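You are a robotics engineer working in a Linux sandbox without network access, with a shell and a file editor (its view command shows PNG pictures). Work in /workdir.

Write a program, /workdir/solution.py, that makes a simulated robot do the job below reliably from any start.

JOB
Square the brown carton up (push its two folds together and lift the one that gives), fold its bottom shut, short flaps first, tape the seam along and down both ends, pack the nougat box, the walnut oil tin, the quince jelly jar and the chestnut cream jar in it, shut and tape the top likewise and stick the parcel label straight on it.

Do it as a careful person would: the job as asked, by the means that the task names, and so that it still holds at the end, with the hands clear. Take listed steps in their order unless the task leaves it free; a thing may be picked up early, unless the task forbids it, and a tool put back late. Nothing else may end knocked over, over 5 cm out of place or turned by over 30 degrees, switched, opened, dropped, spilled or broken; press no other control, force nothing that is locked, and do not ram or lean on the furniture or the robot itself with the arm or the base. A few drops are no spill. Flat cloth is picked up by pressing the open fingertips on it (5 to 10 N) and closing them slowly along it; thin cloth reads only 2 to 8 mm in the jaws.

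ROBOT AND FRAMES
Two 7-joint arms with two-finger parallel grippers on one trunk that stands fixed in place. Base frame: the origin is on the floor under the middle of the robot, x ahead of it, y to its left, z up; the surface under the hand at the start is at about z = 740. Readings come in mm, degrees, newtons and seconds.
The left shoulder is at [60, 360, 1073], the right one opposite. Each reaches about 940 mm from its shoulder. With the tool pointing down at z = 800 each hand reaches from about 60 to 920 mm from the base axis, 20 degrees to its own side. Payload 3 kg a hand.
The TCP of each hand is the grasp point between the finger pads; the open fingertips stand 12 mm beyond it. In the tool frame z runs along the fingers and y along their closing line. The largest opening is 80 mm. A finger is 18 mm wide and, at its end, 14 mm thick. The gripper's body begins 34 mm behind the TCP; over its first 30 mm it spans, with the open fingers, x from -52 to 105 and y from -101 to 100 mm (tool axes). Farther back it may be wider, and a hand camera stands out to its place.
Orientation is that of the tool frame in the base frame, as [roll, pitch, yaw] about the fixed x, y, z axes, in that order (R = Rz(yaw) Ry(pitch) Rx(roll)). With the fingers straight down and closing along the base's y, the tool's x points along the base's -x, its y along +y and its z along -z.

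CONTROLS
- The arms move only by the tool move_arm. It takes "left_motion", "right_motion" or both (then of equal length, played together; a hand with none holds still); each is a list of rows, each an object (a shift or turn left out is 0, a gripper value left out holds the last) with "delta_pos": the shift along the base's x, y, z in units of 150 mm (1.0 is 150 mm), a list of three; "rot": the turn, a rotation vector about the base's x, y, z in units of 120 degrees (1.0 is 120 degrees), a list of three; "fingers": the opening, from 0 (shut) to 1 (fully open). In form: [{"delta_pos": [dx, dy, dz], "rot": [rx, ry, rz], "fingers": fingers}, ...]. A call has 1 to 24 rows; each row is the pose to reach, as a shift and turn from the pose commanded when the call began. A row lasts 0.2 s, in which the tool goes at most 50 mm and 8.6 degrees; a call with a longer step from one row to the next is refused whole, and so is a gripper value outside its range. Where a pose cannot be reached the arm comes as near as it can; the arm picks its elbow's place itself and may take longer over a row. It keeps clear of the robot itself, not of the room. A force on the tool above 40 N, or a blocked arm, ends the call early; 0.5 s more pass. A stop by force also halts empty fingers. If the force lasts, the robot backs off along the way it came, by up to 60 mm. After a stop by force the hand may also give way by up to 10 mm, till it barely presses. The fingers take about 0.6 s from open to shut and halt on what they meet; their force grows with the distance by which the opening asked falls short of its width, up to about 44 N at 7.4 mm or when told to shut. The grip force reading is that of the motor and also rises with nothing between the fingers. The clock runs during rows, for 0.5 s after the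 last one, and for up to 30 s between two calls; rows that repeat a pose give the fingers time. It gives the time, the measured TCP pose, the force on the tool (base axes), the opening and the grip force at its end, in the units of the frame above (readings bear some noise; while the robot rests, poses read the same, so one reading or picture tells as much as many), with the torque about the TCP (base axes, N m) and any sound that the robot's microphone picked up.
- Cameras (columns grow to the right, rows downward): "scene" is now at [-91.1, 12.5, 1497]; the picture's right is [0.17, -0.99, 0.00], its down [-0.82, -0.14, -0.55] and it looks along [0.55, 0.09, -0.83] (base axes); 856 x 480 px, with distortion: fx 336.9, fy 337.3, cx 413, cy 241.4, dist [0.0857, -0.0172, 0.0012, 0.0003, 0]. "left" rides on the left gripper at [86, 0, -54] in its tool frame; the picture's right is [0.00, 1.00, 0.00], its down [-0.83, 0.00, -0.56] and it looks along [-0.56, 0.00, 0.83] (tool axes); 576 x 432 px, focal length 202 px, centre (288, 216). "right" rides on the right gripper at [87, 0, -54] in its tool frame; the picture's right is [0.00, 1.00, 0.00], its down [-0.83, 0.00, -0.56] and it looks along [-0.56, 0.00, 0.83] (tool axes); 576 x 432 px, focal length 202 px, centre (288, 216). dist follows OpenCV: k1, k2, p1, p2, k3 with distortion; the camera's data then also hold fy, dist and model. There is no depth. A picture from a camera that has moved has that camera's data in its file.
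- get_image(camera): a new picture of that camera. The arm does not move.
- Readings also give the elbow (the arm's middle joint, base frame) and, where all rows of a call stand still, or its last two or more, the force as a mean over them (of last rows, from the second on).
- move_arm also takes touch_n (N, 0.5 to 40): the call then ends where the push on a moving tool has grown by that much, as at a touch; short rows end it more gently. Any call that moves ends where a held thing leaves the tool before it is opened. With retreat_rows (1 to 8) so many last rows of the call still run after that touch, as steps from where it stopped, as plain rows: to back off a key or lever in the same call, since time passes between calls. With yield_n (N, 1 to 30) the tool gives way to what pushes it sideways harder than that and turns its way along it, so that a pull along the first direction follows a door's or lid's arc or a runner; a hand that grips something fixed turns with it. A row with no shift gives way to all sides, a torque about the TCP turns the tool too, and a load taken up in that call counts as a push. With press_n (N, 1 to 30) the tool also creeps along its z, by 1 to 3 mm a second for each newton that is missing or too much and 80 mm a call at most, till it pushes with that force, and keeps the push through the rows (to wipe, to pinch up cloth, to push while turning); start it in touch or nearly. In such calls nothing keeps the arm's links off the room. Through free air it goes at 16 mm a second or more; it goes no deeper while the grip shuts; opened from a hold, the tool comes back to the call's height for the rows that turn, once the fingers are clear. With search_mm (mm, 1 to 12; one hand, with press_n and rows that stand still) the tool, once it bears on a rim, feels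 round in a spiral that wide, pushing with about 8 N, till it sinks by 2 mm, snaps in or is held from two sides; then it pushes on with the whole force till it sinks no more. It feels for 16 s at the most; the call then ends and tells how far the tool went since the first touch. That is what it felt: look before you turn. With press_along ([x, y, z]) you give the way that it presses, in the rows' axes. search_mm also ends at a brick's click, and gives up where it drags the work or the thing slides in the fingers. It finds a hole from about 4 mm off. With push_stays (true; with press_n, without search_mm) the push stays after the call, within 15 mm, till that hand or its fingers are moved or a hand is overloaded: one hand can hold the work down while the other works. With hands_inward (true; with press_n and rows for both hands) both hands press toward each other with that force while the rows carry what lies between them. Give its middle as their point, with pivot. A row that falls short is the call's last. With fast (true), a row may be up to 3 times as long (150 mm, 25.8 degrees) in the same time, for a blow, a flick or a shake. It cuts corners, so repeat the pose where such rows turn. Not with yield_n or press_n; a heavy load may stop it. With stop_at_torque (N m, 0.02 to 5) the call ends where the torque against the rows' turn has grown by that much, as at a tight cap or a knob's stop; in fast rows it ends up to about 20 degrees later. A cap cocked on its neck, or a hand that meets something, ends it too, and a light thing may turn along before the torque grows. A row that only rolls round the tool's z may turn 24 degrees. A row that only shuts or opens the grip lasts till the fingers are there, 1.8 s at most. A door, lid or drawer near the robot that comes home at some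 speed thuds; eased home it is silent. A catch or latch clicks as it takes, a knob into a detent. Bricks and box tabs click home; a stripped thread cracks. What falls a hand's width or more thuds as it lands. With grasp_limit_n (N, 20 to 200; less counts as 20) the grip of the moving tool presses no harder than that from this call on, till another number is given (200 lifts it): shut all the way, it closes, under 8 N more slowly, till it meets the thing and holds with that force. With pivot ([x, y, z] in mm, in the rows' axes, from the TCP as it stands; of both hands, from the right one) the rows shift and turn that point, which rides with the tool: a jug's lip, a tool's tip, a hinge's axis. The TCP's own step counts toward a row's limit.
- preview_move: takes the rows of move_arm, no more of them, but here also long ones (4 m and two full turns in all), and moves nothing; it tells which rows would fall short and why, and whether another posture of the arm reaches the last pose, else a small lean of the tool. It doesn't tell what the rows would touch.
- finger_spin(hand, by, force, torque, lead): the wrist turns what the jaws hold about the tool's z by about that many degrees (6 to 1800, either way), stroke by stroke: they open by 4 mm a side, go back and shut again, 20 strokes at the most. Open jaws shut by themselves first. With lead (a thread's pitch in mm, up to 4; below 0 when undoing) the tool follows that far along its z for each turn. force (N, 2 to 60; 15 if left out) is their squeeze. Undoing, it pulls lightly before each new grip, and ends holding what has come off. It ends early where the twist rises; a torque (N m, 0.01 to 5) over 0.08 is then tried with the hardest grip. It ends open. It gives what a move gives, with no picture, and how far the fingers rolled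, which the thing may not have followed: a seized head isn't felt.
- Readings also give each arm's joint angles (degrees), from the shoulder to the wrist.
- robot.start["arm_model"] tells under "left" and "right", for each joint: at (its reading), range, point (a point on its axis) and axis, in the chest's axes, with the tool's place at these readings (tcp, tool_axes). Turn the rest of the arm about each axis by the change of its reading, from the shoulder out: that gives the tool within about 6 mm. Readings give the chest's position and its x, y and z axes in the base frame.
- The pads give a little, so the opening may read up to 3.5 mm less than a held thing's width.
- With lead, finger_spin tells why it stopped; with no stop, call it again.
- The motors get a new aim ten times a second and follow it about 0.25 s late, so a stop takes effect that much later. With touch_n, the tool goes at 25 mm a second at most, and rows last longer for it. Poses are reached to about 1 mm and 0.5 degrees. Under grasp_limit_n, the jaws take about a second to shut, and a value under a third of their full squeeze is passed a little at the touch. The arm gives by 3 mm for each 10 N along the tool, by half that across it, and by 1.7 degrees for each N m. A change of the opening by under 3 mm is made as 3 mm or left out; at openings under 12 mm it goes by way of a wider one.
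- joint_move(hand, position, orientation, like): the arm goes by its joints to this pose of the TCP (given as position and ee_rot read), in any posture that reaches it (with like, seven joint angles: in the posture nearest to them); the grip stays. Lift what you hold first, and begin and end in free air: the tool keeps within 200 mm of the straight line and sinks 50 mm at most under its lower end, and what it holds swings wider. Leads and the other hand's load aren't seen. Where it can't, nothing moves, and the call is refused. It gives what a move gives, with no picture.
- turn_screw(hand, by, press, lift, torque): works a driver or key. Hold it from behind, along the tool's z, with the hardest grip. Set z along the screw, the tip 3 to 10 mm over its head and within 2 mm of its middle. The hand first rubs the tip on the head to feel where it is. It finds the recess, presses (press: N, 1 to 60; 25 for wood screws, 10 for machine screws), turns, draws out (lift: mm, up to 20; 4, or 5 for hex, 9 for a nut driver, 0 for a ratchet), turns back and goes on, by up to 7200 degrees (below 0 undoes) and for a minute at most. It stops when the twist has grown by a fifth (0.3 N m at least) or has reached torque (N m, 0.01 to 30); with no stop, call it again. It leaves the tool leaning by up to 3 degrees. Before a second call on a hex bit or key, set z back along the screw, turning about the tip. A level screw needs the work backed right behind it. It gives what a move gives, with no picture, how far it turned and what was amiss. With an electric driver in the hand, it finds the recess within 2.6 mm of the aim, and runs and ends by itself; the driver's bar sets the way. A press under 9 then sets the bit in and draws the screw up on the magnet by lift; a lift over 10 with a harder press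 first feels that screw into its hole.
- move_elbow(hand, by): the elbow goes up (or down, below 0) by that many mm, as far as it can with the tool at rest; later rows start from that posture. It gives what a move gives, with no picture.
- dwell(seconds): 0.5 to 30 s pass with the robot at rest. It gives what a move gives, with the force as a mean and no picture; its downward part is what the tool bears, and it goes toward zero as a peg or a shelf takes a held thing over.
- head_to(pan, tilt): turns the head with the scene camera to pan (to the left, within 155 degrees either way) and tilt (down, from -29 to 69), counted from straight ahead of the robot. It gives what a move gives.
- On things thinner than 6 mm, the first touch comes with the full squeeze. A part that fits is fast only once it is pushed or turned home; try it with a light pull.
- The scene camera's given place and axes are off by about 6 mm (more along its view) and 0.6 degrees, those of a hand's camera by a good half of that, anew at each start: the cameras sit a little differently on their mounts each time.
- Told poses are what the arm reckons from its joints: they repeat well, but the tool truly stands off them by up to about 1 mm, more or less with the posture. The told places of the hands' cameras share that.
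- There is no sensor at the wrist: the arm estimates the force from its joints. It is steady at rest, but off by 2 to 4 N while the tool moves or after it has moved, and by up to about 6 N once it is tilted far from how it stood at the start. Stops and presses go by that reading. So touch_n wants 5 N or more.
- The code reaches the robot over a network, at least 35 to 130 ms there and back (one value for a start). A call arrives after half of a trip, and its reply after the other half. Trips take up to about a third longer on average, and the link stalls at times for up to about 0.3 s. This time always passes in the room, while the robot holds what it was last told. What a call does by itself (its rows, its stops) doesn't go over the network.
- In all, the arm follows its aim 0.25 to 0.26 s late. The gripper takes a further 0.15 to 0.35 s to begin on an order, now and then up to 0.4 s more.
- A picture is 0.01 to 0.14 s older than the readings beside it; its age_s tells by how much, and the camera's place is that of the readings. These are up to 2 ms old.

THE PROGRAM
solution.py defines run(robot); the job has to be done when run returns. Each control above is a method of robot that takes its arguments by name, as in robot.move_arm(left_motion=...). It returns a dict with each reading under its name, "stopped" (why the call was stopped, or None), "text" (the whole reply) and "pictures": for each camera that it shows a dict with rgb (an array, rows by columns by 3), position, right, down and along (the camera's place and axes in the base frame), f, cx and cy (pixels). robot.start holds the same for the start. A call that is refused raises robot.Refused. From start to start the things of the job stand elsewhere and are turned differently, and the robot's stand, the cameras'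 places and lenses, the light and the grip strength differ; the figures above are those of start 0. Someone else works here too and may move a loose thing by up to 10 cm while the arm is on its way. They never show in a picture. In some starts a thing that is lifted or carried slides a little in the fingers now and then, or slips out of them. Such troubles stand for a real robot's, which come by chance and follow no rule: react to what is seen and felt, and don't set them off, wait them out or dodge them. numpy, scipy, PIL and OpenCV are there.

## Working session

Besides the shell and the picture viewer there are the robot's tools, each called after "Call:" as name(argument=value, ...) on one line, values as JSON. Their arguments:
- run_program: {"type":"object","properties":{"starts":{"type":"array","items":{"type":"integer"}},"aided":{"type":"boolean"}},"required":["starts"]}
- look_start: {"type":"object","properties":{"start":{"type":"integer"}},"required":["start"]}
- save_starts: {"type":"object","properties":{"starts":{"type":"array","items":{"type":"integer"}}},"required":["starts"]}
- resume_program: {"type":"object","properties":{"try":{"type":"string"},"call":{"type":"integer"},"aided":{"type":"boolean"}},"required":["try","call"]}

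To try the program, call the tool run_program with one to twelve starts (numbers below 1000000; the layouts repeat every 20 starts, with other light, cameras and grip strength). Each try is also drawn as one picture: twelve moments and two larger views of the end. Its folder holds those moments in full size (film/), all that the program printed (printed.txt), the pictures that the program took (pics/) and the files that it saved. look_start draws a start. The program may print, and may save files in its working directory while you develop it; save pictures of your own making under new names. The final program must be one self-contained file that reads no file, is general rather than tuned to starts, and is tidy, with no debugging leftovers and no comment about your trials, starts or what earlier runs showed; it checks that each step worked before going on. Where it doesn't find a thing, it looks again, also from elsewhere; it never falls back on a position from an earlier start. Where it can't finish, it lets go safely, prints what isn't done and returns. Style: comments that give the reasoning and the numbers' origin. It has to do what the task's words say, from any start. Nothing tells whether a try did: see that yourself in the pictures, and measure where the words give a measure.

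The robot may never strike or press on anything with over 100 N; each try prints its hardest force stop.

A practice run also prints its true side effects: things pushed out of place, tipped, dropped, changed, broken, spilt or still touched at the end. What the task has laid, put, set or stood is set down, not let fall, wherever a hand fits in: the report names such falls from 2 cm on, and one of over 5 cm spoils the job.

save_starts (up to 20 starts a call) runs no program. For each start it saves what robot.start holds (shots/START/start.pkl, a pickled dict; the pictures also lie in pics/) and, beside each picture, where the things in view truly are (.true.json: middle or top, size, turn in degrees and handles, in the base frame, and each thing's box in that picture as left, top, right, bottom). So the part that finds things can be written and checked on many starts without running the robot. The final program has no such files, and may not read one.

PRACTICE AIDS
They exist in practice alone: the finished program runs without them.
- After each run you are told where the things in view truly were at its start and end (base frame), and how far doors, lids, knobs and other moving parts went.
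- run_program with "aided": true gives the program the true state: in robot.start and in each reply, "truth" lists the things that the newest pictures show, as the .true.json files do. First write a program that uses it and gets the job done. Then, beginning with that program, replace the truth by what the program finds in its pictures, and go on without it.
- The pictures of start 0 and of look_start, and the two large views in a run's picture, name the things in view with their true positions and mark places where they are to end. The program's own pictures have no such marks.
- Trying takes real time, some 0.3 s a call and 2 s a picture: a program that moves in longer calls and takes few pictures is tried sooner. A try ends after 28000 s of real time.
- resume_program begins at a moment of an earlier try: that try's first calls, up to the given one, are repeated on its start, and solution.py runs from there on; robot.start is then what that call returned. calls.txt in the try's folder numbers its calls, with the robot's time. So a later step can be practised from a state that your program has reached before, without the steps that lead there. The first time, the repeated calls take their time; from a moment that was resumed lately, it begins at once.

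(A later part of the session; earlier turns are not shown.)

Call:
run_program(starts=[71,72,73,74,75,76,77,78,79,80,81,82], aided=true)

```text
start 71: the program ran to its end; ended at 1420 s after 753 calls; force stops 0; side effects: pc nougat was dropped, not set down; nougat box was let fall 22 cm into its place; picture: runs/107_start71/film.png
truly, at the start (base frame, mm): brown carton middle [425.0, -163.0, 742.0], turned -66.0 degrees; nougat box middle [551.0, 262.0, 757.0], turned 19.0 degrees; brown carton inside top [384.0, -181.0, 818.0], turned -66.0 degrees; walnut oil tin middle [328.0, 67.0, 773.0], turned 89.0 degrees; quince jelly jar middle [387.0, 186.0, 771.0], turned -7.0 degrees; chestnut cream jar middle [310.0, 165.0, 771.0], turned -106.0 degrees; parcel label middle [538.0, 72.0, 815.0], turned -84.0 degrees; label feeder middle [576.0, 76.0, 777.0], turned -84.0 degrees; leaflet middle [791.0, -169.0, 873.0], turned -87.0 degrees; brown carton back top flap middle [567.0, -263.0, 751.0], turned to 0.0 degrees (shut 90.0, open 0.0); brown carton front top flap middle [505.0, -126.0, 742.0], turned to 0.0 degrees (shut 90.0, open 0.0); brown carton back wall middle [486.0, -299.0, 751.0], turned to 178.0 degrees (shut 90.0, open 0.0); brown carton left top flap middle [487.0, -96.0, 748.0], turned to 0.0 degrees (shut 90.0, open 0.0); brown carton left wall middle [410.0, -131.0, 748.0], turned to 2.0 degrees (shut 90.0, open 0.0); brown carton back bottom flap middle [405.0, -336.0, 751.0], turned to 0.0 degrees (shut 90.0, open 0.0); brown carton front bottom flap middle [344.0, -199.0, 742.0], turned to 0.0 degrees (shut 90.0, open 0.0)
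truly, at the end (base frame, mm): brown carton middle [425.0, -340.0, 793.0], turned 90.0 degrees; nougat box middle [501.0, -181.0, 757.0], turned 4.0 degrees; brown carton inside top [501.0, -340.0, 748.0], turned 90.0 degrees; walnut oil tin middle [389.0, -36.0, 773.0], turned 90.0 degrees; quince jelly jar middle [387.0, 186.0, 771.0], turned -7.0 degrees; chestnut cream jar middle [310.0, 165.0, 771.0], turned -106.0 degrees; parcel label middle [538.0, 72.0, 815.0], turned -84.0 degrees; brown carton right top flap middle [501.0, -227.0, 878.0], turned to -2.3 degrees (shut 90.0, open 0.0); brown carton left top flap middle [502.0, -452.0, 878.0], turned to 0.0 degrees (shut 90.0, open 0.0); brown carton left wall middle [502.0, -452.0, 793.0], turned to 89.8 degrees (shut 90.0, open 0.0); brown carton right wall middle [501.0, -228.0, 793.0], turned to 89.8 degrees (shut 90.0, open 0.0); brown carton front top flap middle [397.0, -340.0, 870.0], turned to -46.3 degrees (shut 90.0, open 0.0); label feeder middle [576.0, 76.0, 777.0], turned -84.0 degrees; red tape gun middle [460.0, -808.0, 769.0], turned 178.0 degrees; brown carton back top flap middle [607.0, -340.0, 868.0], turned to -48.7 degrees (shut 90.0, open 0.0)
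truly, parts that move: brown carton back top flap turns from 90 (shut) to 0 (open) degrees: 0 at the start, -98.9 to 2.3 on the way, -48.7 at the end; brown carton front top flap turns from 90 (shut) to 0 (open) degrees: 0 at the start, -94.1 to 6.5 on the way, -46.3 at the end; brown carton back wall turns from 90 (shut) to 0 (open) degrees: 178 at the start, 47.4 to 178 on the way, 90.2 at the end; brown carton left top flap turns from 90 (shut) to 0 (open) degrees: 0 at the start, 0 to 0 on the way, 0 at the end; brown carton left wall turns from 90 (shut) to 0 (open) degrees: 2 at the start, 2 to 132.6 on the way, 89.8 at the end; brown carton back bottom flap turns from 90 (shut) to 0 (open) degrees: 0 at the start, -3.5 to 90.1 on the way, 89.8 at the end; brown carton front bottom flap turns from 90 (shut) to 0 (open) degrees: 0 at the start, -1.4 to 89.8 on the way, 89.8 at the end; brown carton left bottom flap turns from 90 (shut) to 0 (open) degrees: 0 at the start, 0 to 109.7 on the way, 89.7 at the end
While working with the tape gun: the held thing left the tool (practice)
While working with the tape gun: the held thing left the tool (practice)
While trying to pack the nougat box: the nougat box has slipped from the fingers
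While trying to pack the nougat box: the walnut oil tin has slipped from the fingers

start 72: the program ran to its end; ended at 3282 s after 1816 calls; force stops 1, the hardest at 52 N; side effects: pc stamps was pushed out of place; picture: runs/107_start72/film.png
truly, at the start (base frame, mm): brown carton middle [356.0, -67.0, 742.0], turned -91.0 degrees; nougat box middle [301.0, 184.0, 757.0], turned 35.0 degrees; brown carton inside top [312.0, -66.0, 818.0], turned -91.0 degrees; walnut oil tin middle [491.0, 358.0, 773.0], turned 97.0 degrees; quince jelly jar middle [284.0, 272.0, 771.0], turned -173.0 degrees; chestnut cream jar middle [343.0, 407.0, 771.0], turned -53.0 degrees; parcel label middle [393.0, 175.0, 815.0], turned -95.0 degrees; brown carton left top flap middle [442.0, -33.0, 748.0], turned to 0.0 degrees (shut 90.0, open 0.0); brown carton left wall middle [357.0, -32.0, 748.0], turned to 2.0 degrees (shut 90.0, open 0.0); brown carton front top flap middle [445.0, -68.0, 742.0], turned to 0.0 degrees (shut 90.0, open 0.0); brown carton left bottom flap middle [272.0, -31.0, 748.0], turned to 0.0 degrees (shut 90.0, open 0.0); label feeder middle [431.0, 171.0, 777.0], turned -95.0 degrees; brown carton front bottom flap middle [267.0, -66.0, 742.0], turned to 0.0 degrees (shut 90.0, open 0.0); brown carton back top flap middle [444.0, -218.0, 751.0], turned to 0.0 degrees (shut 90.0, open 0.0); brown carton back wall middle [355.0, -217.0, 751.0], turned to 178.0 degrees (shut 90.0, open 0.0); brown carton back bottom flap middle [266.0, -216.0, 751.0], turned to 0.0 degrees (shut 90.0, open 0.0)
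truly, at the end (base frame, mm): brown carton middle [534.0, -143.0, 792.0], turned -56.0 degrees; parcel label middle [440.0, -205.0, 845.0], turned -148.0 degrees; red tape gun middle [446.0, -457.0, 769.0], turned 14.0 degrees
truly, parts that move: brown carton left top flap turns from 90 (shut) to 0 (open) degrees: 0 at the start, -17.2 to 110 on the way, 89.7 at the end; brown carton left wall turns from 90 (shut) to 0 (open) degrees: 2 at the start, 2 to 132.3 on the way, 89.8 at the end; brown carton front top flap turns from 90 (shut) to 0 (open) degrees: 0 at the start, -92.1 to 89.9 on the way, 89.8 at the end; brown carton left bottom flap turns from 90 (shut) to 0 (open) degrees: 0 at the start, 0 to 110.4 on the way, 89.7 at the end; brown carton front bottom flap turns from 90 (shut) to 0 (open) degrees: 0 at the start, -1.3 to 90.3 on the way, 90 at the end; brown carton back top flap turns from 90 (shut) to 0 (open) degrees: 0 at the start, -96.2 to 90 on the way, 89.9 at the end; brown carton back wall turns from 90 (shut) to 0 (open) degrees: 178 at the start, 47.7 to 178 on the way, 90.2 at the end; brown carton back bottom flap turns from 90 (shut) to 0 (open) degrees: 0 at the start, -3.5 to 90.3 on the way, 90 at the end
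While working with the tape gun: the held thing left the tool (practice)
While trying to tape the seam: stopped in row 3 (right hand): the force on the tool passed its limit at 52 N (the readings are from after the stop); the commanded pose is now the measured one
While working with the tape gun: stopped in row 24 (right hand): the held thing left the tool; the commanded pose is now the measured one
While working with the tape gun: the tape gun is not where it seemed to be
While working with the tape gun: the tape gun is not where it seemed to be
While working with the tape gun: the tape gun is not as it seemed
While working with the tape gun: the tape gun is not as it seemed
While working with the tape gun: the tape gun is not as it seemed
While working with the tape gun: the tape gun is not as it seemed
While working with the tape gun: the tape gun is not as it seemed
While working with the tape gun: the tape gun is not as it seemed
While working with the tape gun: the tape gun is not as it seemed
While working with the tape gun: the tape gun is not as it seemed
While working with the tape gun: the tape gun is not as it seemed
While trying to tape the seam: the tape gun is not at hand
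While working with the tape gun: the tape gun is not where it seemed to be
While working with the tape gun: the tape gun is not where it seemed to be
While working with the tape gun: the tape gun is not where it seemed to be
While working with the tape gun: the tape gun is not as it seemed
While working with the tape gun: the tape gun is not where it seemed to be
While working with the tape gun: the tape gun is not as it seemed
While working with the tape gun: the tape gun is not where it seemed to be
While working with the tape gun: the tape gun is not as it seemed
While working with the tape gun: the tape gun is not where it seemed to be
While working with the tape gun: the tape gun is not where it seemed to be
While working with the tape gun: the held thing left the tool (practice)
While working with the tape gun: the tape gun is not where it seemed to be
While working with the tape gun: stopped in row 24 (right hand): the held thing left the tool; the commanded pose is now the measured one
While working with the tape gun: the tape gun is not where it seemed to be

start 73: the program ran to its end; ended at 9500 s after 5181 calls; force stops 0; side effects: none; picture: runs/107_start73/film.png
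truly, at the start (base frame, mm): brown carton middle [505.0, -144.0, 742.0], turned -99.0 degrees; nougat box middle [505.0, 42.0, 757.0], turned -88.0 degrees; brown carton inside top [461.0, -137.0, 818.0], turned -99.0 degrees; walnut oil tin middle [653.0, 49.0, 773.0], turned -62.0 degrees; quince jelly jar middle [424.0, 49.0, 771.0], turned -25.0 degrees; chestnut cream jar middle [472.0, 179.0, 771.0], turned -13.0 degrees; parcel label middle [598.0, 186.0, 815.0], turned -77.0 degrees; label feeder middle [635.0, 194.0, 777.0], turned -77.0 degrees; brown carton back wall middle [481.0, -292.0, 751.0], turned to 178.0 degrees (shut 90.0, open 0.0); brown carton back bottom flap middle [393.0, -278.0, 751.0], turned to 0.0 degrees (shut 90.0, open 0.0); brown carton back top flap middle [569.0, -306.0, 751.0], turned to 0.0 degrees (shut 90.0, open 0.0); brown carton front bottom flap middle [417.0, -130.0, 742.0], turned to 0.0 degrees (shut 90.0, open 0.0); brown carton left wall middle [510.0, -109.0, 748.0], turned to 2.0 degrees (shut 90.0, open 0.0); brown carton left bottom flap middle [426.0, -96.0, 748.0], turned to 0.0 degrees (shut 90.0, open 0.0); brown carton front top flap middle [592.0, -158.0, 742.0], turned to 0.0 degrees (shut 90.0, open 0.0); brown carton left top flap middle [594.0, -122.0, 748.0], turned to 0.0 degrees (shut 90.0, open 0.0)
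truly, at the end (base frame, mm): brown carton middle [547.0, -138.0, 866.0], turned 120.0 degrees; nougat box middle [464.0, 282.0, 757.0], turned -88.0 degrees; brown carton inside top [480.0, -177.0, 911.0], turned 120.0 degrees; walnut oil tin middle [653.0, 49.0, 773.0], turned -62.0 degrees; quince jelly jar middle [566.0, 308.0, 771.0], turned -26.0 degrees; chestnut cream jar middle [472.0, 179.0, 771.0], turned -13.0 degrees; parcel label middle [598.0, 186.0, 815.0], turned -77.0 degrees; brown carton right bottom flap middle [443.0, -113.0, 913.0], turned to 89.7 degrees (shut 90.0, open 0.0); brown carton right wall middle [424.0, -80.0, 866.0], turned to 89.8 degrees (shut 90.0, open 0.0); brown carton left bottom flap middle [518.0, -240.0, 913.0], turned to 89.7 degrees (shut 90.0, open 0.0); brown carton back bottom flap middle [447.0, -196.0, 917.0], turned to 90.0 degrees (shut 90.0, open 0.0); brown carton left wall middle [537.0, -273.0, 866.0], turned to 89.8 degrees (shut 90.0, open 0.0); brown carton front bottom flap middle [514.0, -157.0, 917.0], turned to 89.9 degrees (shut 90.0, open 0.0); brown carton back wall middle [414.0, -215.0, 866.0], turned to 90.2 degrees (shut 90.0, open 0.0); brown carton right top flap middle [424.0, -80.0, 782.0], turned to 0.0 degrees (shut 90.0, open 0.0); brown carton left top flap middle [537.0, -273.0, 782.0], turned to -0.0 degrees (shut 90.0, open 0.0)
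truly, parts that move: brown carton back wall turns from 90 (shut) to 0 (open) degrees: 178 at the start, 48.3 to 178 on the way, 90.2 at the end; brown carton back bottom flap turns from 90 (shut) to 0 (open) degrees: 0 at the start, -1.6 to 90.1 on the way, 90 at the end; brown carton back top flap turns from 90 (shut) to 0 (open) degrees: 0 at the start, 0 to 2.1 on the way, 1 at the end; brown carton front bottom flap turns from 90 (shut) to 0 (open) degrees: 0 at the start, -2.2 to 89.9 on the way, 89.9 at the end; brown carton left wall turns from 90 (shut) to 0 (open) degrees: 2 at the start, 2 to 131.7 on the way, 89.8 at the end; brown carton left bottom flap turns from 90 (shut) to 0 (open) degrees: 0 at the start, -0.1 to 109.8 on the way, 89.7 at the end; brown carton front top flap turns from 90 (shut) to 0 (open) degrees: 0 at the start, 0 to 6.7 on the way, 1 at the end; brown carton left top flap turns from 90 (shut) to 0 (open) degrees: 0 at the start, 0 to 0 on the way, -0 at the end
as it seemed
While working with the tape gun: the tape gun is not as it seemed
While working with the tape gun: the tape gun is not as it seemed
While working with the tape gun: the tape gun is not as it seemed
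While working with the tape gun: the tape gun is not as it seemed
While working with the tape gun: the tape gun is not as it seemed
While working with the tape gun: the tape gun is not as it seemed
While working with the tape gun: the tape gun is not as it seemed
While working with the tape gun: the tape gun is not as it seemed
While trying to tape the seam: the tape gun is not at hand
While working with the tape gun: the tape gun is not as it seemed
While working with the tape gun: the tape gun is not as it seemed
While working with the tape gun: the tape gun is not as it seemed
While working with the tape gun: the tape gun is not as it seemed
While working with the tape gun: the tape gun is not as it seemed
While working with the tape gun: the tape gun is not as it seemed
While working with the tape gun: the tape gun is not as it seemed
While working with the tape gun: the tape gun is not as it seemed
While working with the tape gun: the tape gun is not as it seemed
While trying to tape the seam: the tape gun is not at hand
While working with the tape gun: the tape gun is not as it seemed
While working with the tape gun: the tape gun is not as it seemed
While working with the tape gun: the tape gun is not as it seemed
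While working with the tape gun: the tape gun is not as it seemed
While working with the tape gun: the tape gun is not as it seemed
While working with the tape gun: the tape gun is not as it seemed
While working with the tape gun: the tape gun is not as it seemed
While working with the tape gun: the tape gun is not as it seemed
While trying to tape the seam: the tape gun is not at hand
While working with the tape gun: the tape gun is not as it seemed
While working with the tape gun: the tape gun is not as it seemed
While working with the tape gun: the tape gun is not as it seemed
While working with the tape gun: the tape gun is not as it seemed
While working with the tape gun: the tape gun is not as it seemed
While working with the tape gun: the tape gun is not as it seemed
While working with the tape gun: the tape gun is not as it seemed
While working with the tape gun: the tape gun is not as it seemed
While working with the tape gun: the tape gun is not as it seemed
While working with the tape gun: the tape gun is not as it seemed

start 74: the program ran to its end; ended at 2379 s after 1320 calls; force stops 0; side effects: none; picture: runs/107_start74/film.png
truly, at the start (base frame, mm): nougat box middle [349.0, 55.0, 757.0], turned 97.0 degrees; brown carton inside top [340.0, -175.0, 818.0], turned -90.0 degrees; walnut oil tin middle [287.0, 76.0, 773.0], turned 100.0 degrees; quince jelly jar middle [496.0, 162.0, 771.0], turned -3.0 degrees; chestnut cream jar middle [259.0, 161.0, 771.0], turned 148.0 degrees; parcel label middle [493.0, 60.0, 815.0], turned -90.0 degrees; leaflet middle [734.0, -250.0, 873.0], turned -90.0 degrees; brown carton back top flap middle [474.0, -325.0, 751.0], turned to 0.0 degrees (shut 90.0, open 0.0); label feeder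 middle [531.0, 60.0, 777.0], turned -90.0 degrees; brown carton back wall middle [385.0, -325.0, 751.0], turned to 178.0 degrees (shut 90.0, open 0.0); brown carton front top flap middle [474.0, -175.0, 742.0], turned to 0.0 degrees (shut 90.0, open 0.0); brown carton left top flap middle [470.0, -140.0, 748.0], turned to 0.0 degrees (shut 90.0, open 0.0); red tape gun middle [414.0, -576.0, 769.0], turned 10.0 degrees; brown carton back bottom flap middle [296.0, -325.0, 751.0], turned to 0.0 degrees (shut 90.0, open 0.0); brown carton left wall middle [385.0, -140.0, 748.0], turned to 2.0 degrees (shut 90.0, open 0.0); brown carton front bottom flap middle [296.0, -175.0, 742.0], turned to 0.0 degrees (shut 90.0, open 0.0)
truly, at the end (base frame, mm): brown carton middle [518.0, -144.0, 792.0], turned -56.0 degrees; parcel label middle [425.0, -207.0, 845.0], turned -146.0 degrees; red tape gun middle [414.0, -575.0, 769.0], turned 10.0 degrees
truly, parts that move: brown carton back top flap turns from 90 (shut) to 0 (open) degrees: 0 at the start, -98.1 to 90.1 on the way, 90 at the end; brown carton back wall turns from 90 (shut) to 0 (open) degrees: 178 at the start, 47.8 to 178 on the way, 90.3 at the end; brown carton front top flap turns from 90 (shut) to 0 (open) degrees: 0 at the start, -91 to 90.1 on the way, 89.9 at the end; brown carton left top flap turns from 90 (shut) to 0 (open) degrees: 0 at the start, -20.5 to 110.3 on the way, 89.7 at the end; brown carton back bottom flap turns from 90 (shut) to 0 (open) degrees: 0 at the start, -1.9 to 90.1 on the way, 90 at the end; brown carton left wall turns from 90 (shut) to 0 (open) degrees: 2 at the start, 2 to 132.2 on the way, 89.7 at the end; brown carton front bottom flap turns from 90 (shut) to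 0 (open) degrees: 0 at the start, -1.4 to 90.1 on the way, 90 at the end; brown carton right wall turns from 90 (shut) to 0 (open) degrees: 2 at the start, 2 to 132.2 on the way, 89.7 at the end
While working with the tape gun: the held thing left the tool (practice)
While trying to pack the chestnut cream jar: the chestnut cream jar has slipped from the fingers
While working with the tape gun: the held thing left the tool (practice)

start 75: the program ran to its end; ended at 2685 s after 1459 calls; force stops 1, the hardest at 40 N; side effects: none; picture: runs/107_start75/film.png
truly, at the start (base frame, mm): brown carton middle [488.0, -181.0, 742.0], turned -96.0 degrees; nougat box middle [538.0, 51.0, 757.0], turned -99.0 degrees; brown carton inside top [444.0, -176.0, 818.0], turned -96.0 degrees; walnut oil tin middle [598.0, 160.0, 773.0], turned -86.0 degrees; quince jelly jar middle [450.0, 1.0, 771.0], turned -47.0 degrees; chestnut cream jar middle [445.0, 171.0, 771.0], turned 69.0 degrees; parcel label middle [646.0, 21.0, 815.0], turned -65.0 degrees; brown carton back wall middle [472.0, -330.0, 751.0], turned to 178.0 degrees (shut 90.0, open 0.0); brown carton back bottom flap middle [384.0, -320.0, 751.0], turned to 0.0 degrees (shut 90.0, open 0.0); brown carton back top flap middle [561.0, -339.0, 751.0], turned to 0.0 degrees (shut 90.0, open 0.0); brown carton front bottom flap middle [400.0, -171.0, 742.0], turned to 0.0 degrees (shut 90.0, open 0.0); brown carton left wall middle [492.0, -146.0, 748.0], turned to 2.0 degrees (shut 90.0, open 0.0); brown carton left bottom flap middle [408.0, -137.0, 748.0], turned to 0.0 degrees (shut 90.0, open 0.0); brown carton front top flap middle [577.0, -190.0, 742.0], turned to 0.0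 degrees (shut 90.0, open 0.0); brown carton left top flap middle [577.0, -155.0, 748.0], turned to 0.0 degrees (shut 90.0, open 0.0); label feeder middle [680.0, 37.0, 777.0], turned -65.0 degrees
truly, at the end (base frame, mm): parcel label middle [406.0, -300.0, 845.0], turned -175.0 degrees; brown carton right top flap middle [449.0, -368.0, 839.0], turned to 89.7 degrees (shut 90.0, open 0.0); brown carton right wall middle [453.0, -406.0, 792.0], turned to 89.7 degrees (shut 90.0, open 0.0); red tape gun middle [592.0, -615.0, 769.0], turned -8.0 degrees; brown carton back top flap middle [405.0, -299.0, 843.0], turned to 89.9 degrees (shut 90.0, open 0.0); brown carton front top flap middle [482.0, -291.0, 843.0], turned to 89.7 degrees (shut 90.0, open 0.0)
truly, parts that move: brown carton back wall turns from 90 (shut) to 0 (open) degrees: 178 at the start, 90.2 to 178 on the way, 90.3 at the end; brown carton back bottom flap turns from 90 (shut) to 0 (open) degrees: 0 at the start, 0 to 90 on the way, 90 at the end; brown carton back top flap turns from 90 (shut) to 0 (open) degrees: 0 at the start, -65.9 to 90.1 on the way, 89.9 at the end; brown carton front bottom flap turns from 90 (shut) to 0 (open) degrees: 0 at the start, 0 to 90 on the way, 90 at the end; brown carton left wall turns from 90 (shut) to 0 (open) degrees: 2 at the start, 2 to 89.8 on the way, 89.7 at the end; brown carton left bottom flap turns from 90 (shut) to 0 (open) degrees: 0 at the start, 0 to 89.7 on the way, 89.7 at the end; brown carton front top flap turns from 90 (shut) to 0 (open) degrees: 0 at the start, -63.3 to 89.9 on the way, 89.7 at the end; brown carton left top flap turns from 90 (shut) to 0 (open) degrees: 0 at the start, -15.3 to 110.2 on the way, 89.7 at the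 end
While trying to pack the nougat box: the nougat box has slipped from the fingers
While trying to pack the chestnut cream jar: the chestnut cream jar is not where it seemed to be
While working with the tape gun: stopped in row 16 (right hand): the held thing left the tool; the commanded pose is now the measured one
While working with the tape gun: the held thing left the tool (practice)
While working with the tape gun: stopped in row 6 (right hand): the held thing left the tool; the commanded pose is now the measured one

start 76: the program ran to its end; ended at 2793 s after 1503 calls; force stops 4, the hardest at 50 N; side effects: none; picture: runs/107_start76/film.png
truly, at the start (base frame, mm): brown carton middle [385.0, -75.0, 742.0], turned -90.0 degrees; nougat box middle [395.0, 267.0, 757.0], turned 75.0 degrees; brown carton inside top [340.0, -75.0, 818.0], turned -90.0 degrees; walnut oil tin middle [292.0, 268.0, 773.0], turned 108.0 degrees; quince jelly jar middle [290.0, 110.0, 771.0], turned -90.0 degrees; chestnut cream jar middle [390.0, 139.0, 771.0], turned 113.0 degrees; parcel label middle [493.0, 160.0, 815.0], turned -90.0 degrees; leaflet middle [734.0, -150.0, 873.0], turned -90.0 degrees; brown carton front top flap middle [474.0, -75.0, 742.0], turned to 0.0 degrees (shut 90.0, open 0.0); brown carton left top flap middle [470.0, -40.0, 748.0], turned to 0.0 degrees (shut 90.0, open 0.0); brown carton back top flap middle [474.0, -225.0, 751.0], turned to 0.0 degrees (shut 90.0, open 0.0); brown carton left wall middle [385.0, -40.0, 748.0], turned to 2.0 degrees (shut 90.0, open 0.0); brown carton back wall middle [385.0, -225.0, 751.0], turned to 178.0 degrees (shut 90.0, open 0.0); label feeder middle [531.0, 160.0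, 777.0], turned -90.0 degrees; brown carton left bottom flap middle [300.0, -40.0, 748.0], turned to 0.0 degrees (shut 90.0, open 0.0); brown carton front bottom flap middle [296.0, -75.0, 742.0], turned to 0.0 degrees (shut 90.0, open 0.0)
truly, at the end (base frame, mm): brown carton middle [516.0, -143.0, 792.0], turned -55.0 degrees; parcel label middle [420.0, -203.0, 845.0], turned -146.0 degrees; red tape gun middle [415.0, -476.0, 769.0], turned 10.0 degrees
truly, parts that move: brown carton front top flap turns from 90 (shut) to 0 (open) degrees: 0 at the start, -92.3 to 90.3 on the way, 89.9 at the end; brown carton left top flap turns from 90 (shut) to 0 (open) degrees: 0 at the start, -16.7 to 109.8 on the way, 89.7 at the end; brown carton back top flap turns from 90 (shut) to 0 (open) degrees: 0 at the start, -95.8 to 90.3 on the way, 90 at the end; brown carton left wall turns from 90 (shut) to 0 (open) degrees: 2 at the start, 2 to 132.1 on the way, 89.7 at the end; brown carton back wall turns from 90 (shut) to 0 (open) degrees: 178 at the start, 47.9 to 178 on the way, 90.3 at the end; brown carton left bottom flap turns from 90 (shut) to 0 (open) degrees: 0 at the start, 0 to 109.9 on the way, 89.7 at the end; brown carton front bottom flap turns from 90 (shut) to 0 (open) degrees: 0 at the start, -1.5 to 90.1 on the way, 90 at the end; brown carton back bottom flap turns from 90 (shut) to 0 (open) degrees: 0 at the start, -2.7 to 90.3 on the way, 90 at the end
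While working with the tape gun: stopped in row 5 (right hand): the force on the tool passed its limit at 40 N (the readings are from after the stop); the commanded pose is now the measured one
While working with the tape gun: stopped in row 11 (right hand): the held thing left the tool; the commanded pose is now the measured one
While working with the tape gun: stopped in row 13 (right hand): the held thing left the tool; the commanded pose is now the measured one
While trying to pack the nougat box: the held thing left the tool (practice)
While trying to pack the quince jelly jar: the quince jelly jar has slipped from the fingers
While working with the tape gun: stopped in row 4 (right hand): the force on the tool passed its limit at 50 N (the readings are from after the stop); the commanded pose is now the measured one
While working with the tape gun: the held thing left the tool (practice)

start 77: the program ran to its end; ended at 2205 s after 1186 calls; force stops 0; side effects: none; picture: runs/107_start77/film.png
truly, at the start (base frame, mm): brown carton middle [525.0, -28.0, 742.0], turned -81.0 degrees; nougat box middle [374.0, 145.0, 757.0], turned -99.0 degrees; brown carton inside top [481.0, -35.0, 818.0], turned -81.0 degrees; walnut oil tin middle [482.0, 168.0, 773.0], turned 150.0 degrees; quince jelly jar middle [427.0, 378.0, 771.0], turned -137.0 degrees; chestnut cream jar middle [539.0, 259.0, 771.0], turned 123.0 degrees; parcel label middle [653.0, 197.0, 815.0], turned -96.0 degrees; brown carton left bottom flap middle [436.0, -7.0, 748.0], turned to 0.0 degrees (shut 90.0, open 0.0); brown carton front bottom flap middle [438.0, -42.0, 742.0], turned to 0.0 degrees (shut 90.0, open 0.0); brown carton left wall middle [520.0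, 7.0, 748.0], turned to 2.0 degrees (shut 90.0, open 0.0); brown carton back bottom flap middle [462.0, -190.0, 751.0], turned to 0.0 degrees (shut 90.0, open 0.0); brown carton back wall middle [550.0, -176.0, 751.0], turned to 178.0 degrees (shut 90.0, open 0.0); brown carton left top flap middle [604.0, 21.0, 748.0], turned to 0.0 degrees (shut 90.0, open 0.0); brown carton front top flap middle [613.0, -13.0, 742.0], turned to 0.0 degrees (shut 90.0, open 0.0); brown carton back top flap middle [637.0, -161.0, 751.0], turned to 0.0 degrees (shut 90.0, open 0.0); label feeder middle [691.0, 193.0, 777.0], turned -96.0 degrees
truly, at the end (base frame, mm): brown carton middle [536.0, -144.0, 792.0], turned -56.0 degrees; parcel label middle [441.0, -204.0, 845.0], turned -146.0 degrees
truly, parts that move: brown carton left bottom flap turns from 90 (shut) to 0 (open) degrees: 0 at the start, 0 to 109.6 on the way, 89.7 at the end; brown carton front bottom flap turns from 90 (shut) to 0 (open) degrees: 0 at the start, -1.2 to 90.1 on the way, 90 at the end; brown carton left wall turns from 90 (shut) to 0 (open) degrees: 2 at the start, 2 to 131.9 on the way, 89.8 at the end; brown carton back bottom flap turns from 90 (shut) to 0 (open) degrees: 0 at the start, -2.4 to 90.1 on the way, 90 at the end; brown carton back wall turns from 90 (shut) to 0 (open) degrees: 178 at the start, 48.1 to 178 on the way, 90.2 at the end; brown carton left top flap turns from 90 (shut) to 0 (open) degrees: 0 at the start, -15.3 to 109.7 on the way, 89.7 at the end; brown carton front top flap turns from 90 (shut) to 0 (open) degrees: 0 at the start, -94.3 to 90.1 on the way, 89.9 at the end; brown carton back top flap turns from 90 (shut) to 0 (open) degrees: 0 at the start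, -98.3 to 90 on the way, 89.9 at the end
While working with the tape gun: the held thing left the tool (practice)
While working with the tape gun: the held thing left the tool (practice)
While working with the tape gun: the held thing left the tool (practice)
While working with the tape gun: the held thing left the tool (practice)

start 78: the program ran to its end; ended at 18903 s after 11081 calls; force stops 0; side effects: pc gun on the floor; picture: runs/107_start78/film.png
truly, at the start (base frame, mm): brown carton middle [535.0, -176.0, 742.0], turned -71.0 degrees; nougat box middle [608.0, 236.0, 757.0], turned -176.0 degrees; brown carton inside top [493.0, -191.0, 818.0], turned -71.0 degrees; walnut oil tin middle [439.0, 30.0, 773.0], turned -167.0 degrees; quince jelly jar middle [475.0, 275.0, 771.0], turned -117.0 degrees; chestnut cream jar middle [482.0, 122.0, 771.0], turned -70.0 degrees; parcel label middle [660.0, 105.0, 815.0], turned -90.0 degrees; brown carton left bottom flap middle [444.0, -170.0, 748.0], turned to 0.0 degrees (shut 90.0, open 0.0); brown carton left wall middle [524.0, -143.0, 748.0], turned to 2.0 degrees (shut 90.0, open 0.0); brown carton front bottom flap middle [451.0, -205.0, 742.0], turned to 0.0 degrees (shut 90.0, open 0.0); brown carton left top flap middle [605.0, -116.0, 748.0], turned to 0.0 degrees (shut 90.0, open 0.0); brown carton back bottom flap middle [499.0, -347.0, 751.0], turned to 0.0 degrees (shut 90.0, open 0.0); brown carton back wall middle [583.0, -319.0, 751.0], turned to 178.0 degrees (shut 90.0, open 0.0); brown carton front top flap middle [620.0, -148.0, 742.0], turned to 0.0 degrees (shut 90.0, open 0.0); brown carton back top flap middle [667.0, -290.0, 751.0], turned to 0.0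 degrees (shut 90.0, open 0.0); label feeder middle [698.0, 105.0, 777.0], turned -90.0 degrees
truly, at the end (base frame, mm): brown carton middle [432.0, -282.0, 792.0], turned 88.0 degrees; walnut oil tin middle [557.0, -285.0, 777.0], turned 179.0 degrees; quince jelly jar middle [515.0, -228.0, 778.0], turned -119.0 degrees; parcel label middle [660.0, 105.0, 815.0], turned -90.0 degrees; brown carton front top flap middle [460.0, -283.0, 869.0], turned to 47.9 degrees (shut 90.0, open 0.0); brown carton back top flap middle [561.0, -286.0, 872.0], turned to 41.3 degrees (shut 90.0, open 0.0); brown carton right top flap middle [511.0, -211.0, 841.0], turned to 86.6 degrees (shut 90.0, open 0.0); brown carton left top flap middle [507.0, -358.0, 841.0], turned to 86.9 degrees (shut 90.0, open 0.0); brown carton right wall middle [513.0, -172.0, 792.0], turned to 89.8 degrees (shut 90.0, open 0.0); brown carton back wall middle [586.0, -286.0, 792.0], turned to 90.2 degrees (shut 90.0, open 0.0); brown carton right bottom flap middle [511.0, -211.0, 745.0], turned to 89.7 degrees (shut 90.0, open 0.0); brown carton left wall middle [506.0, -396.0, 792.0], turned to 89.8 degrees (shut 90.0, open 0.0); brown carton back bottom flap middle [548.0, -285.0, 742.0], turned to 90.0 degrees (shut 90.0, open 0.0); brown carton left bottom flap middle [507.0, -358.0, 745.0], turned to 89.7 degrees (shut 90.0, open 0.0)
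truly, parts that move: brown carton left bottom flap turns from 90 (shut) to 0 (open) degrees: 0 at the start, 0 to 109.8 on the way, 89.7 at the end; brown carton left wall turns from 90 (shut) to 0 (open) degrees: 2 at the start, 2 to 130.5 on the way, 89.8 at the end; brown carton front bottom flap turns from 90 (shut) to 0 (open) degrees: 0 at the start, -2.8 to 90.1 on the way, 90 at the end; brown carton left top flap turns from 90 (shut) to 0 (open) degrees: 0 at the start, -19.8 to 109.4 on the way, 86.9 at the end; brown carton back bottom flap turns from 90 (shut) to 0 (open) degrees: 0 at the start, -0.8 to 90.1 on the way, 90 at the end; brown carton back wall turns from 90 (shut) to 0 (open) degrees: 178 at the start, 49.5 to 178 on the way, 90.2 at the end; brown carton front top flap turns from 90 (shut) to 0 (open) degrees: 0 at the start, -92.6 to 88.9 on the way, 47.9 at the end; brown carton back top flap turns from 90 (shut) to 0 (open) degrees: 0 at the start, -95.4 to 88.2 on the way, 41.3 at the end
 seemed
While working with the tape gun: the tape gun is not as it seemed
While working with the tape gun: the tape gun is not as it seemed
While working with the tape gun: the tape gun is not as it seemed
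While trying to pack the nougat box: the nougat box has slipped from the fingers
While working with the tape gun: the tape gun is not as it seemed
While working with the tape gun: the tape gun is not as it seemed
While trying to pack the nougat box: the nougat box has slipped from the fingers
While working with the tape gun: the tape gun is not as it seemed
While working with the tape gun: the tape gun is not as it seemed
While working with the tape gun: the tape gun is not as it seemed
While working with the tape gun: the tape gun is not as it seemed
While working with the tape gun: the tape gun is not as it seemed
While trying to pack the nougat box: the nougat box has slipped from the fingers
While working with the tape gun: neither arm finds a way
While working with the tape gun: the tape gun is not as it seemed
While working with the tape gun: the tape gun is not as it seemed
While working with the tape gun: the tape gun is not as it seemed
While trying to pack the walnut oil tin: the walnut oil tin has slipped from the fingers
While working with the tape gun: the tape gun is not as it seemed
While working with the tape gun: the tape gun is not as it seemed
While working with the tape gun: the tape gun is not as it seemed
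While working with the tape gun: the tape gun is not as it seemed
While working with the tape gun: the tape gun is not as it seemed
While working with the tape gun: the tape gun is not as it seemed
While working with the tape gun: the tape gun is not as it seemed
While working with the tape gun: the tape gun is not as it seemed
While working with the tape gun: the tape gun is not as it seemed
While working with the tape gun: the tape gun is not as it seemed
While working with the tape gun: the tape gun is not as it seemed
While working with the tape gun: the tape gun is not as it seemed
While working with the tape gun: the tape gun is not as it seemed
While working with the tape gun: neither arm finds a way
While working with the tape gun: the tape gun is not as it seemed
While working with the tape gun: the tape gun is not as it seemed
While working with the tape gun: the tape gun is not as it seemed
While working with the tape gun: the tape gun is not as it seemed
While working with the tape gun: the tape gun is not as it seemed

start 79: the program ran to its end; ended at 5787 s after 2997 calls; force stops 0; side effects: pc gun on the floor; picture: runs/107_start79/film.png
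truly, at the start (base frame, mm): brown carton middle [682.0, -180.0, 742.0], turned -85.0 degrees; nougat box middle [628.0, 192.0, 757.0], turned -124.0 degrees; brown carton inside top [638.0, -184.0, 818.0], turned -85.0 degrees; walnut oil tin middle [710.0, -11.0, 773.0], turned 135.0 degrees; quince jelly jar middle [561.0, 6.0, 771.0], turned -175.0 degrees; chestnut cream jar middle [623.0, 78.0, 771.0], turned 85.0 degrees; parcel label middle [737.0, 149.0, 815.0], turned -97.0 degrees; label feeder middle [774.0, 144.0, 777.0], turned -97.0 degrees; brown carton back bottom flap middle [607.0, -337.0, 751.0], turned to 0.0 degrees (shut 90.0, open 0.0); brown carton back wall middle [696.0, -329.0, 751.0], turned to 178.0 degrees (shut 90.0, open 0.0); brown carton front bottom flap middle [594.0, -188.0, 742.0], turned to 0.0 degrees (shut 90.0, open 0.0); brown carton left bottom flap middle [594.0, -152.0, 748.0], turned to 0.0 degrees (shut 90.0, open 0.0); brown carton left wall middle [679.0, -145.0, 748.0], turned to 2.0 degrees (shut 90.0, open 0.0); brown carton back top flap middle [784.0, -321.0, 751.0], turned to 0.0 degrees (shut 90.0, open 0.0); brown carton front top flap middle [771.0, -172.0, 742.0], turned to 0.0 degrees (shut 90.0, open 0.0); brown carton left top flap middle [764.0, -137.0, 748.0], turned to 0.0 degrees (shut 90.0, open 0.0)
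truly, at the end (base frame, mm): brown carton middle [648.0, -139.0, 866.0], turned 120.0 degrees; nougat box middle [628.0, 192.0, 757.0], turned -124.0 degrees; brown carton inside top [582.0, -178.0, 911.0], turned 120.0 degrees; walnut oil tin middle [670.0, 289.0, 773.0], turned 136.0 degrees; quince jelly jar middle [563.0, 265.0, 771.0], turned -175.0 degrees; chestnut cream jar middle [604.0, 358.0, 771.0], turned 85.0 degrees; parcel label middle [737.0, 149.0, 815.0], turned -97.0 degrees; brown carton right bottom flap middle [545.0, -114.0, 913.0], turned to 89.7 degrees (shut 90.0, open 0.0); brown carton right wall middle [525.0, -81.0, 866.0], turned to 89.7 degrees (shut 90.0, open 0.0); brown carton left bottom flap middle [619.0, -242.0, 913.0], turned to 89.7 degrees (shut 90.0, open 0.0); brown carton back bottom flap middle [548.0, -197.0, 917.0], turned to 89.9 degrees (shut 90.0, open 0.0); brown carton left wall middle [638.0, -275.0, 866.0], turned to 89.7 degrees (shut 90.0, open 0.0); brown carton front bottom flap middle [615.0, -159.0, 917.0], turned to 89.9 degrees (shut 90.0, open 0.0); brown carton back wall middle [515.0, -216.0, 866.0], turned to 90.3 degrees (shut 90.0, open 0.0); brown carton right top flap middle [526.0, -81.0, 782.0], turned to -0.0 degrees (shut 90.0, open 0.0); brown carton left top flap middle [638.0, -274.0, 782.0], turned to 1.3 degrees (shut 90.0, open 0.0)
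truly, parts that move: brown carton back bottom flap turns from 90 (shut) to 0 (open) degrees: 0 at the start, -2.7 to 90 on the way, 89.9 at the end; brown carton back wall turns from 90 (shut) to 0 (open) degrees: 178 at the start, 47.7 to 178 on the way, 90.3 at the end; brown carton front bottom flap turns from 90 (shut) to 0 (open) degrees: 0 at the start, -1.5 to 90 on the way, 89.9 at the end; brown carton left bottom flap turns from 90 (shut) to 0 (open) degrees: 0 at the start, 0 to 109.1 on the way, 89.7 at the end; brown carton left wall turns from 90 (shut) to 0 (open) degrees: 2 at the start, 2 to 132.3 on the way, 89.7 at the end; brown carton back top flap turns from 90 (shut) to 0 (open) degrees: 0 at the start, 0 to 3 on the way, 0.5 at the end; brown carton front top flap turns from 90 (shut) to 0 (open) degrees: 0 at the start, -0.2 to 6.7 on the way, 1.1 at the end; brown carton left top flap turns from 90 (shut) to 0 (open) degrees: 0 at the start, 0 to 1.3 on the way, 1.3 at the end
with the tape gun: neither arm finds a way
While working with the tape gun: neither arm finds a way
While working with the tape gun: neither arm finds a way
While working with the tape gun: neither arm finds a way
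While working with the tape gun: neither arm finds a way
While trying to tape the seam: the tape gun is not at hand
While working with the tape gun: neither arm finds a way
While working with the tape gun: neither arm finds a way
While working with the tape gun: neither arm finds a way
While working with the tape gun: neither arm finds a way
While working with the tape gun: neither arm finds a way
While working with the tape gun: neither arm finds a way
While working with the tape gun: neither arm finds a way
While working with the tape gun: neither arm finds a way
While working with the tape gun: neither arm finds a way
While working with the tape gun: neither arm finds a way
While working with the tape gun: neither arm finds a way
While working with the tape gun: neither arm finds a way
While trying to tape the seam: the tape gun is not at hand
While working with the tape gun: neither arm finds a way
While working with the tape gun: neither arm finds a way
While working with the tape gun: neither arm finds a way
While working with the tape gun: neither arm finds a way
While working with the tape gun: neither arm finds a way
While working with the tape gun: neither arm finds a way
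While working with the tape gun: neither arm finds a way
While working with the tape gun: neither arm finds a way
While working with the tape gun: neither arm finds a way
While working with the tape gun: neither arm finds a way
While working with the tape gun: neither arm finds a way
While working with the tape gun: neither arm finds a way
While trying to tape the seam: the tape gun is not at hand
While working with the tape gun: neither arm finds a way
While working with the tape gun: neither arm finds a way
While working with the tape gun: neither arm finds a way
While working with the tape gun: neither arm finds a way
While working with the tape gun: neither arm finds a way
While working with the tape gun: neither arm finds a way
While working with the tape gun: neither arm finds a way
While working with the tape gun: neither arm finds a way
While working with the tape gun: neither arm finds a way
While working with the tape gun: neither arm finds a way
While working with the tape gun: neither arm finds a way
While working with the tape gun: neither arm finds a way

start 80: the program ran to its end; ended at 1953 s after 1022 calls; force stops 0; side effects: none; picture: runs/107_start80/film.png
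truly, at the start (base frame, mm): brown carton middle [420.0, -57.0, 742.0], turned -92.0 degrees; nougat box middle [260.0, 105.0, 757.0], turned -107.0 degrees; brown carton inside top [376.0, -56.0, 818.0], turned -92.0 degrees; walnut oil tin middle [510.0, 254.0, 773.0], turned -23.0 degrees; quince jelly jar middle [346.0, 102.0, 771.0], turned 167.0 degrees; chestnut cream jar middle [334.0, 205.0, 771.0], turned 157.0 degrees; parcel label middle [468.0, 135.0, 815.0], turned -79.0 degrees; leaflet middle [712.0, -142.0, 873.0], turned -91.0 degrees; brown carton back top flap middle [504.0, -210.0, 751.0], turned to 0.0 degrees (shut 90.0, open 0.0); label feeder middle [506.0, 142.0, 777.0], turned -79.0 degrees; brown carton back wall middle [416.0, -207.0, 751.0], turned to 178.0 degrees (shut 90.0, open 0.0); brown carton front top flap middle [509.0, -60.0, 742.0], turned to 0.0 degrees (shut 90.0, open 0.0); brown carton left top flap middle [506.0, -25.0, 748.0], turned to 0.0 degrees (shut 90.0, open 0.0); red tape gun middle [402.0, -414.0, 769.0], turned 13.0 degrees; brown carton left wall middle [421.0, -22.0, 748.0], turned to 2.0 degrees (shut 90.0, open 0.0); brown carton back bottom flap middle [327.0, -204.0, 751.0], turned to 0.0 degrees (shut 90.0, open 0.0)
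truly, at the end (base frame, mm): brown carton middle [385.0, -282.0, 792.0], turned 91.0 degrees; nougat box middle [433.0, -282.0, 761.0], turned -179.0 degrees; brown carton inside top [462.0, -280.0, 748.0], turned 91.0 degrees; walnut oil tin middle [508.0, -280.0, 777.0], turned 90.0 degrees; quince jelly jar middle [465.0, -228.0, 778.0], turned 104.0 degrees; chestnut cream jar middle [467.0, -333.0, 778.0], turned 99.0 degrees; parcel label middle [468.0, 135.0, 815.0], turned -79.0 degrees; brown carton left top flap middle [464.0, -396.0, 877.0], turned to -5.7 degrees (shut 90.0, open 0.0); brown carton right top flap middle [460.0, -168.0, 877.0], turned to -0.0 degrees (shut 90.0, open 0.0); label feeder middle [506.0, 142.0, 777.0], turned -79.0 degrees; brown carton right wall middle [461.0, -168.0, 792.0], turned to 89.8 degrees (shut 90.0, open 0.0); brown carton front top flap middle [372.0, -282.0, 879.0], turned to -20.6 degrees (shut 90.0, open 0.0); brown carton left wall middle [464.0, -392.0, 792.0], turned to 89.8 degrees (shut 90.0, open 0.0); red tape gun middle [419.0, -749.0, 769.0], turned 179.0 degrees; brown carton back top flap middle [552.0, -279.0, 879.0], turned to -20.1 degrees (shut 90.0, open 0.0)
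truly, parts that move: brown carton back top flap turns from 90 (shut) to 0 (open) degrees: 0 at the start, -96.2 to 8.9 on the way, -20.1 at the end; brown carton back wall turns from 90 (shut) to 0 (open) degrees: 178 at the start, 48 to 178 on the way, 90.2 at the end; brown carton front top flap turns from 90 (shut) to 0 (open) degrees: 0 at the start, -92.2 to 9 on the way, -20.6 at the end; brown carton left top flap turns from 90 (shut) to 0 (open) degrees: 0 at the start, -20.2 to 0 on the way, -5.7 at the end; brown carton left wall turns from 90 (shut) to 0 (open) degrees: 2 at the start, 2 to 132 on the way, 89.8 at the end; brown carton back bottom flap turns from 90 (shut) to 0 (open) degrees: 0 at the start, -5 to 90 on the way, 90 at the end; brown carton right wall turns from 90 (shut) to 0 (open) degrees: 2 at the start, 2 to 132 on the way, 89.8 at the end; brown carton front bottom flap turns from 90 (shut) to 0 (open) degrees: 0 at the start, -1.5 to 90 on the way, 90 at the end
While working with the tape gun: the held thing left the tool (practice)
While working with the tape gun: stopped in row 17 (right hand): the held thing left the tool; the commanded pose is now the measured one
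While working with the tape gun: stopped in row 6 (right hand): the force on the tool changed by as much as was asked; the commanded pose now lies on the row's line, as far along as the tool got
While trying to pack the nougat box: the held thing left the tool (practice)
While trying to pack the walnut oil tin: the walnut oil tin has slipped from the fingers
While trying to bend the long flaps: neither arm finds a way
While trying to bend the long flaps: neither arm finds a way
While trying to bend the long flaps: neither arm finds a way

start 81: the program ran to its end; ended at 2423 s after 1336 calls; force stops 0; side effects: none; picture: runs/107_start81/film.png
truly, at the start (base frame, mm): brown carton middle [409.0, -202.0, 742.0], turned -98.0 degrees; nougat box middle [369.0, 122.0, 757.0], turned 90.0 degrees; brown carton inside top [365.0, -196.0, 818.0], turned -98.0 degrees; walnut oil tin middle [412.0, -15.0, 773.0], turned 83.0 degrees; quince jelly jar middle [268.0, 227.0, 771.0], turned 79.0 degrees; chestnut cream jar middle [279.0, 25.0, 771.0], turned -78.0 degrees; parcel label middle [446.0, 129.0, 815.0], turned -78.0 degrees; label feeder middle [484.0, 137.0, 777.0], turned -78.0 degrees; leaflet middle [663.0, -262.0, 873.0], turned -104.0 degrees; brown carton back top flap middle [477.0, -363.0, 751.0], turned to 0.0 degrees (shut 90.0, open 0.0); brown carton back wall middle [389.0, -351.0, 751.0], turned to 178.0 degrees (shut 90.0, open 0.0); brown carton front top flap middle [497.0, -215.0, 742.0], turned to 0.0 degrees (shut 90.0, open 0.0); brown carton left top flap middle [498.0, -179.0, 748.0], turned to 0.0 degrees (shut 90.0, open 0.0); brown carton left wall middle [414.0, -168.0, 748.0], turned to 2.0 degrees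 (shut 90.0, open 0.0); brown carton back bottom flap middle [301.0, -338.0, 751.0], turned to 0.0 degrees (shut 90.0, open 0.0); red tape gun middle [401.0, -617.0, 769.0], turned 13.0 degrees
truly, at the end (base frame, mm): brown carton middle [477.0, -128.0, 792.0], turned -64.0 degrees; parcel label middle [375.0, -175.0, 845.0], turned -155.0 degrees; red tape gun middle [400.0, -618.0, 769.0], turned 13.0 degrees
truly, parts that move: brown carton back top flap turns from 90 (shut) to 0 (open) degrees: 0 at the start, -94.7 to 89.9 on the way, 89.9 at the end; brown carton back wall turns from 90 (shut) to 0 (open) degrees: 178 at the start, 48.2 to 178 on the way, 90.3 at the end; brown carton front top flap turns from 90 (shut) to 0 (open) degrees: 0 at the start, -92 to 90 on the way, 89.8 at the end; brown carton left top flap turns from 90 (shut) to 0 (open) degrees: 0 at the start, -17.8 to 109.6 on the way, 89.7 at the end; brown carton left wall turns from 90 (shut) to 0 (open) degrees: 2 at the start, 2 to 131.8 on the way, 89.7 at the end; brown carton back bottom flap turns from 90 (shut) to 0 (open) degrees: 0 at the start, -4.5 to 90.3 on the way, 90 at the end; brown carton right wall turns from 90 (shut) to 0 (open) degrees: 2 at the start, 2 to 131.8 on the way, 89.7 at the end; brown carton front bottom flap turns from 90 (shut) to 0 (open) degrees: 0 at the start, -1.4 to 90.3 on the way, 90 at the end
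While working with the tape gun: the held thing left the tool (practice)
While trying to pack the nougat box: the nougat box has slipped from the fingers

start 82: the program ran to its end; ended at 1547 s after 831 calls; force stops 0; side effects: nougat box was let fall 4 cm into its place; picture: runs/107_start82/film.png
truly, at the start (base frame, mm): nougat box middle [454.0, 354.0, 757.0], turned 41.0 degrees; brown carton inside top [341.0, -136.0, 818.0], turned -69.0 degrees; walnut oil tin middle [437.0, 119.0, 773.0], turned 15.0 degrees; quince jelly jar middle [351.0, 124.0, 771.0], turned 138.0 degrees; chestnut cream jar middle [348.0, 247.0, 771.0], turned -177.0 degrees; parcel label middle [564.0, 139.0, 815.0], turned -75.0 degrees; label feeder middle [601.0, 149.0, 777.0], turned -75.0 degrees; leaflet middle [814.0, -179.0, 873.0], turned -87.0 degrees; brown carton back top flap middle [519.0, -228.0, 751.0], turned to 0.0 degrees (shut 90.0, open 0.0); brown carton front top flap middle [465.0, -88.0, 742.0], turned to 0.0 degrees (shut 90.0, open 0.0); brown carton left top flap middle [449.0, -57.0, 748.0], turned to 0.0 degrees (shut 90.0, open 0.0); brown carton back wall middle [436.0, -260.0, 751.0], turned to 178.0 degrees (shut 90.0, open 0.0); brown carton left wall middle [370.0, -87.0, 748.0], turned to 2.0 degrees (shut 90.0, open 0.0); red tape gun middle [475.0, -437.0, 769.0], turned 16.0 degrees; brown carton back bottom flap middle [353.0, -292.0, 751.0], turned to 0.0 degrees (shut 90.0, open 0.0)
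truly, at the end (base frame, mm): brown carton middle [425.0, -248.0, 792.0], turned 90.0 degrees; nougat box middle [506.0, -10.0, 757.0], turned 11.0 degrees; brown carton inside top [502.0, -248.0, 748.0], turned 90.0 degrees; walnut oil tin middle [437.0, 119.0, 773.0], turned 15.0 degrees; quince jelly jar middle [351.0, 124.0, 771.0], turned 138.0 degrees; chestnut cream jar middle [348.0, 247.0, 771.0], turned -177.0 degrees; parcel label middle [564.0, 139.0, 815.0], turned -75.0 degrees; brown carton left top flap middle [502.0, -362.0, 877.0], turned to -3.0 degrees (shut 90.0, open 0.0); brown carton right top flap middle [502.0, -137.0, 877.0], turned to 0.4 degrees (shut 90.0, open 0.0); brown carton left wall middle [502.0, -360.0, 792.0], turned to 89.8 degrees (shut 90.0, open 0.0); brown carton right wall middle [502.0, -136.0, 792.0], turned to 89.8 degrees (shut 90.0, open 0.0); brown carton front top flap middle [398.0, -248.0, 870.0], turned to -45.5 degrees (shut 90.0, open 0.0); label feeder middle [601.0, 149.0, 777.0], turned -75.0 degrees; red tape gun middle [457.0, -744.0, 769.0], turned -168.0 degrees; brown carton back top flap middle [607.0, -248.0, 869.0], turned to -48.1 degrees (shut 90.0, open 0.0)
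truly, parts that move: brown carton back top flap turns from 90 (shut) to 0 (open) degrees: 0 at the start, -97.6 to 2.3 on the way, -48.1 at the end; brown carton front top flap turns from 90 (shut) to 0 (open) degrees: 0 at the start, -92.6 to 6.4 on the way, -45.5 at the end; brown carton left top flap turns from 90 (shut) to 0 (open) degrees: 0 at the start, -16.3 to 0.3 on the way, -3 at the end; brown carton back wall turns from 90 (shut) to 0 (open) degrees: 178 at the start, 47.3 to 178 on the way, 90.2 at the end; brown carton left wall turns from 90 (shut) to 0 (open) degrees: 2 at the start, 2 to 132.7 on the way, 89.8 at the end; brown carton back bottom flap turns from 90 (shut) to 0 (open) degrees: 0 at the start, -3.3 to 90.3 on the way, 90 at the end; brown carton front bottom flap turns from 90 (shut) to 0 (open) degrees: 0 at the start, -1.4 to 90.1 on the way, 90 at the end; brown carton left bottom flap turns from 90 (shut) to 0 (open) degrees: 0 at the start, 0 to 112.7 on the way, 89.7 at the end
While working with the tape gun: the held thing left the tool (practice)
While trying to pack the nougat box: the nougat box has slipped from the fingers
While trying to pack the nougat box: the held thing left the tool (practice)
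While trying to pack the nougat box: the nougat box has slipped from the fingers
While trying to pack the nougat box: the nougat box has slipped from the fingers
```

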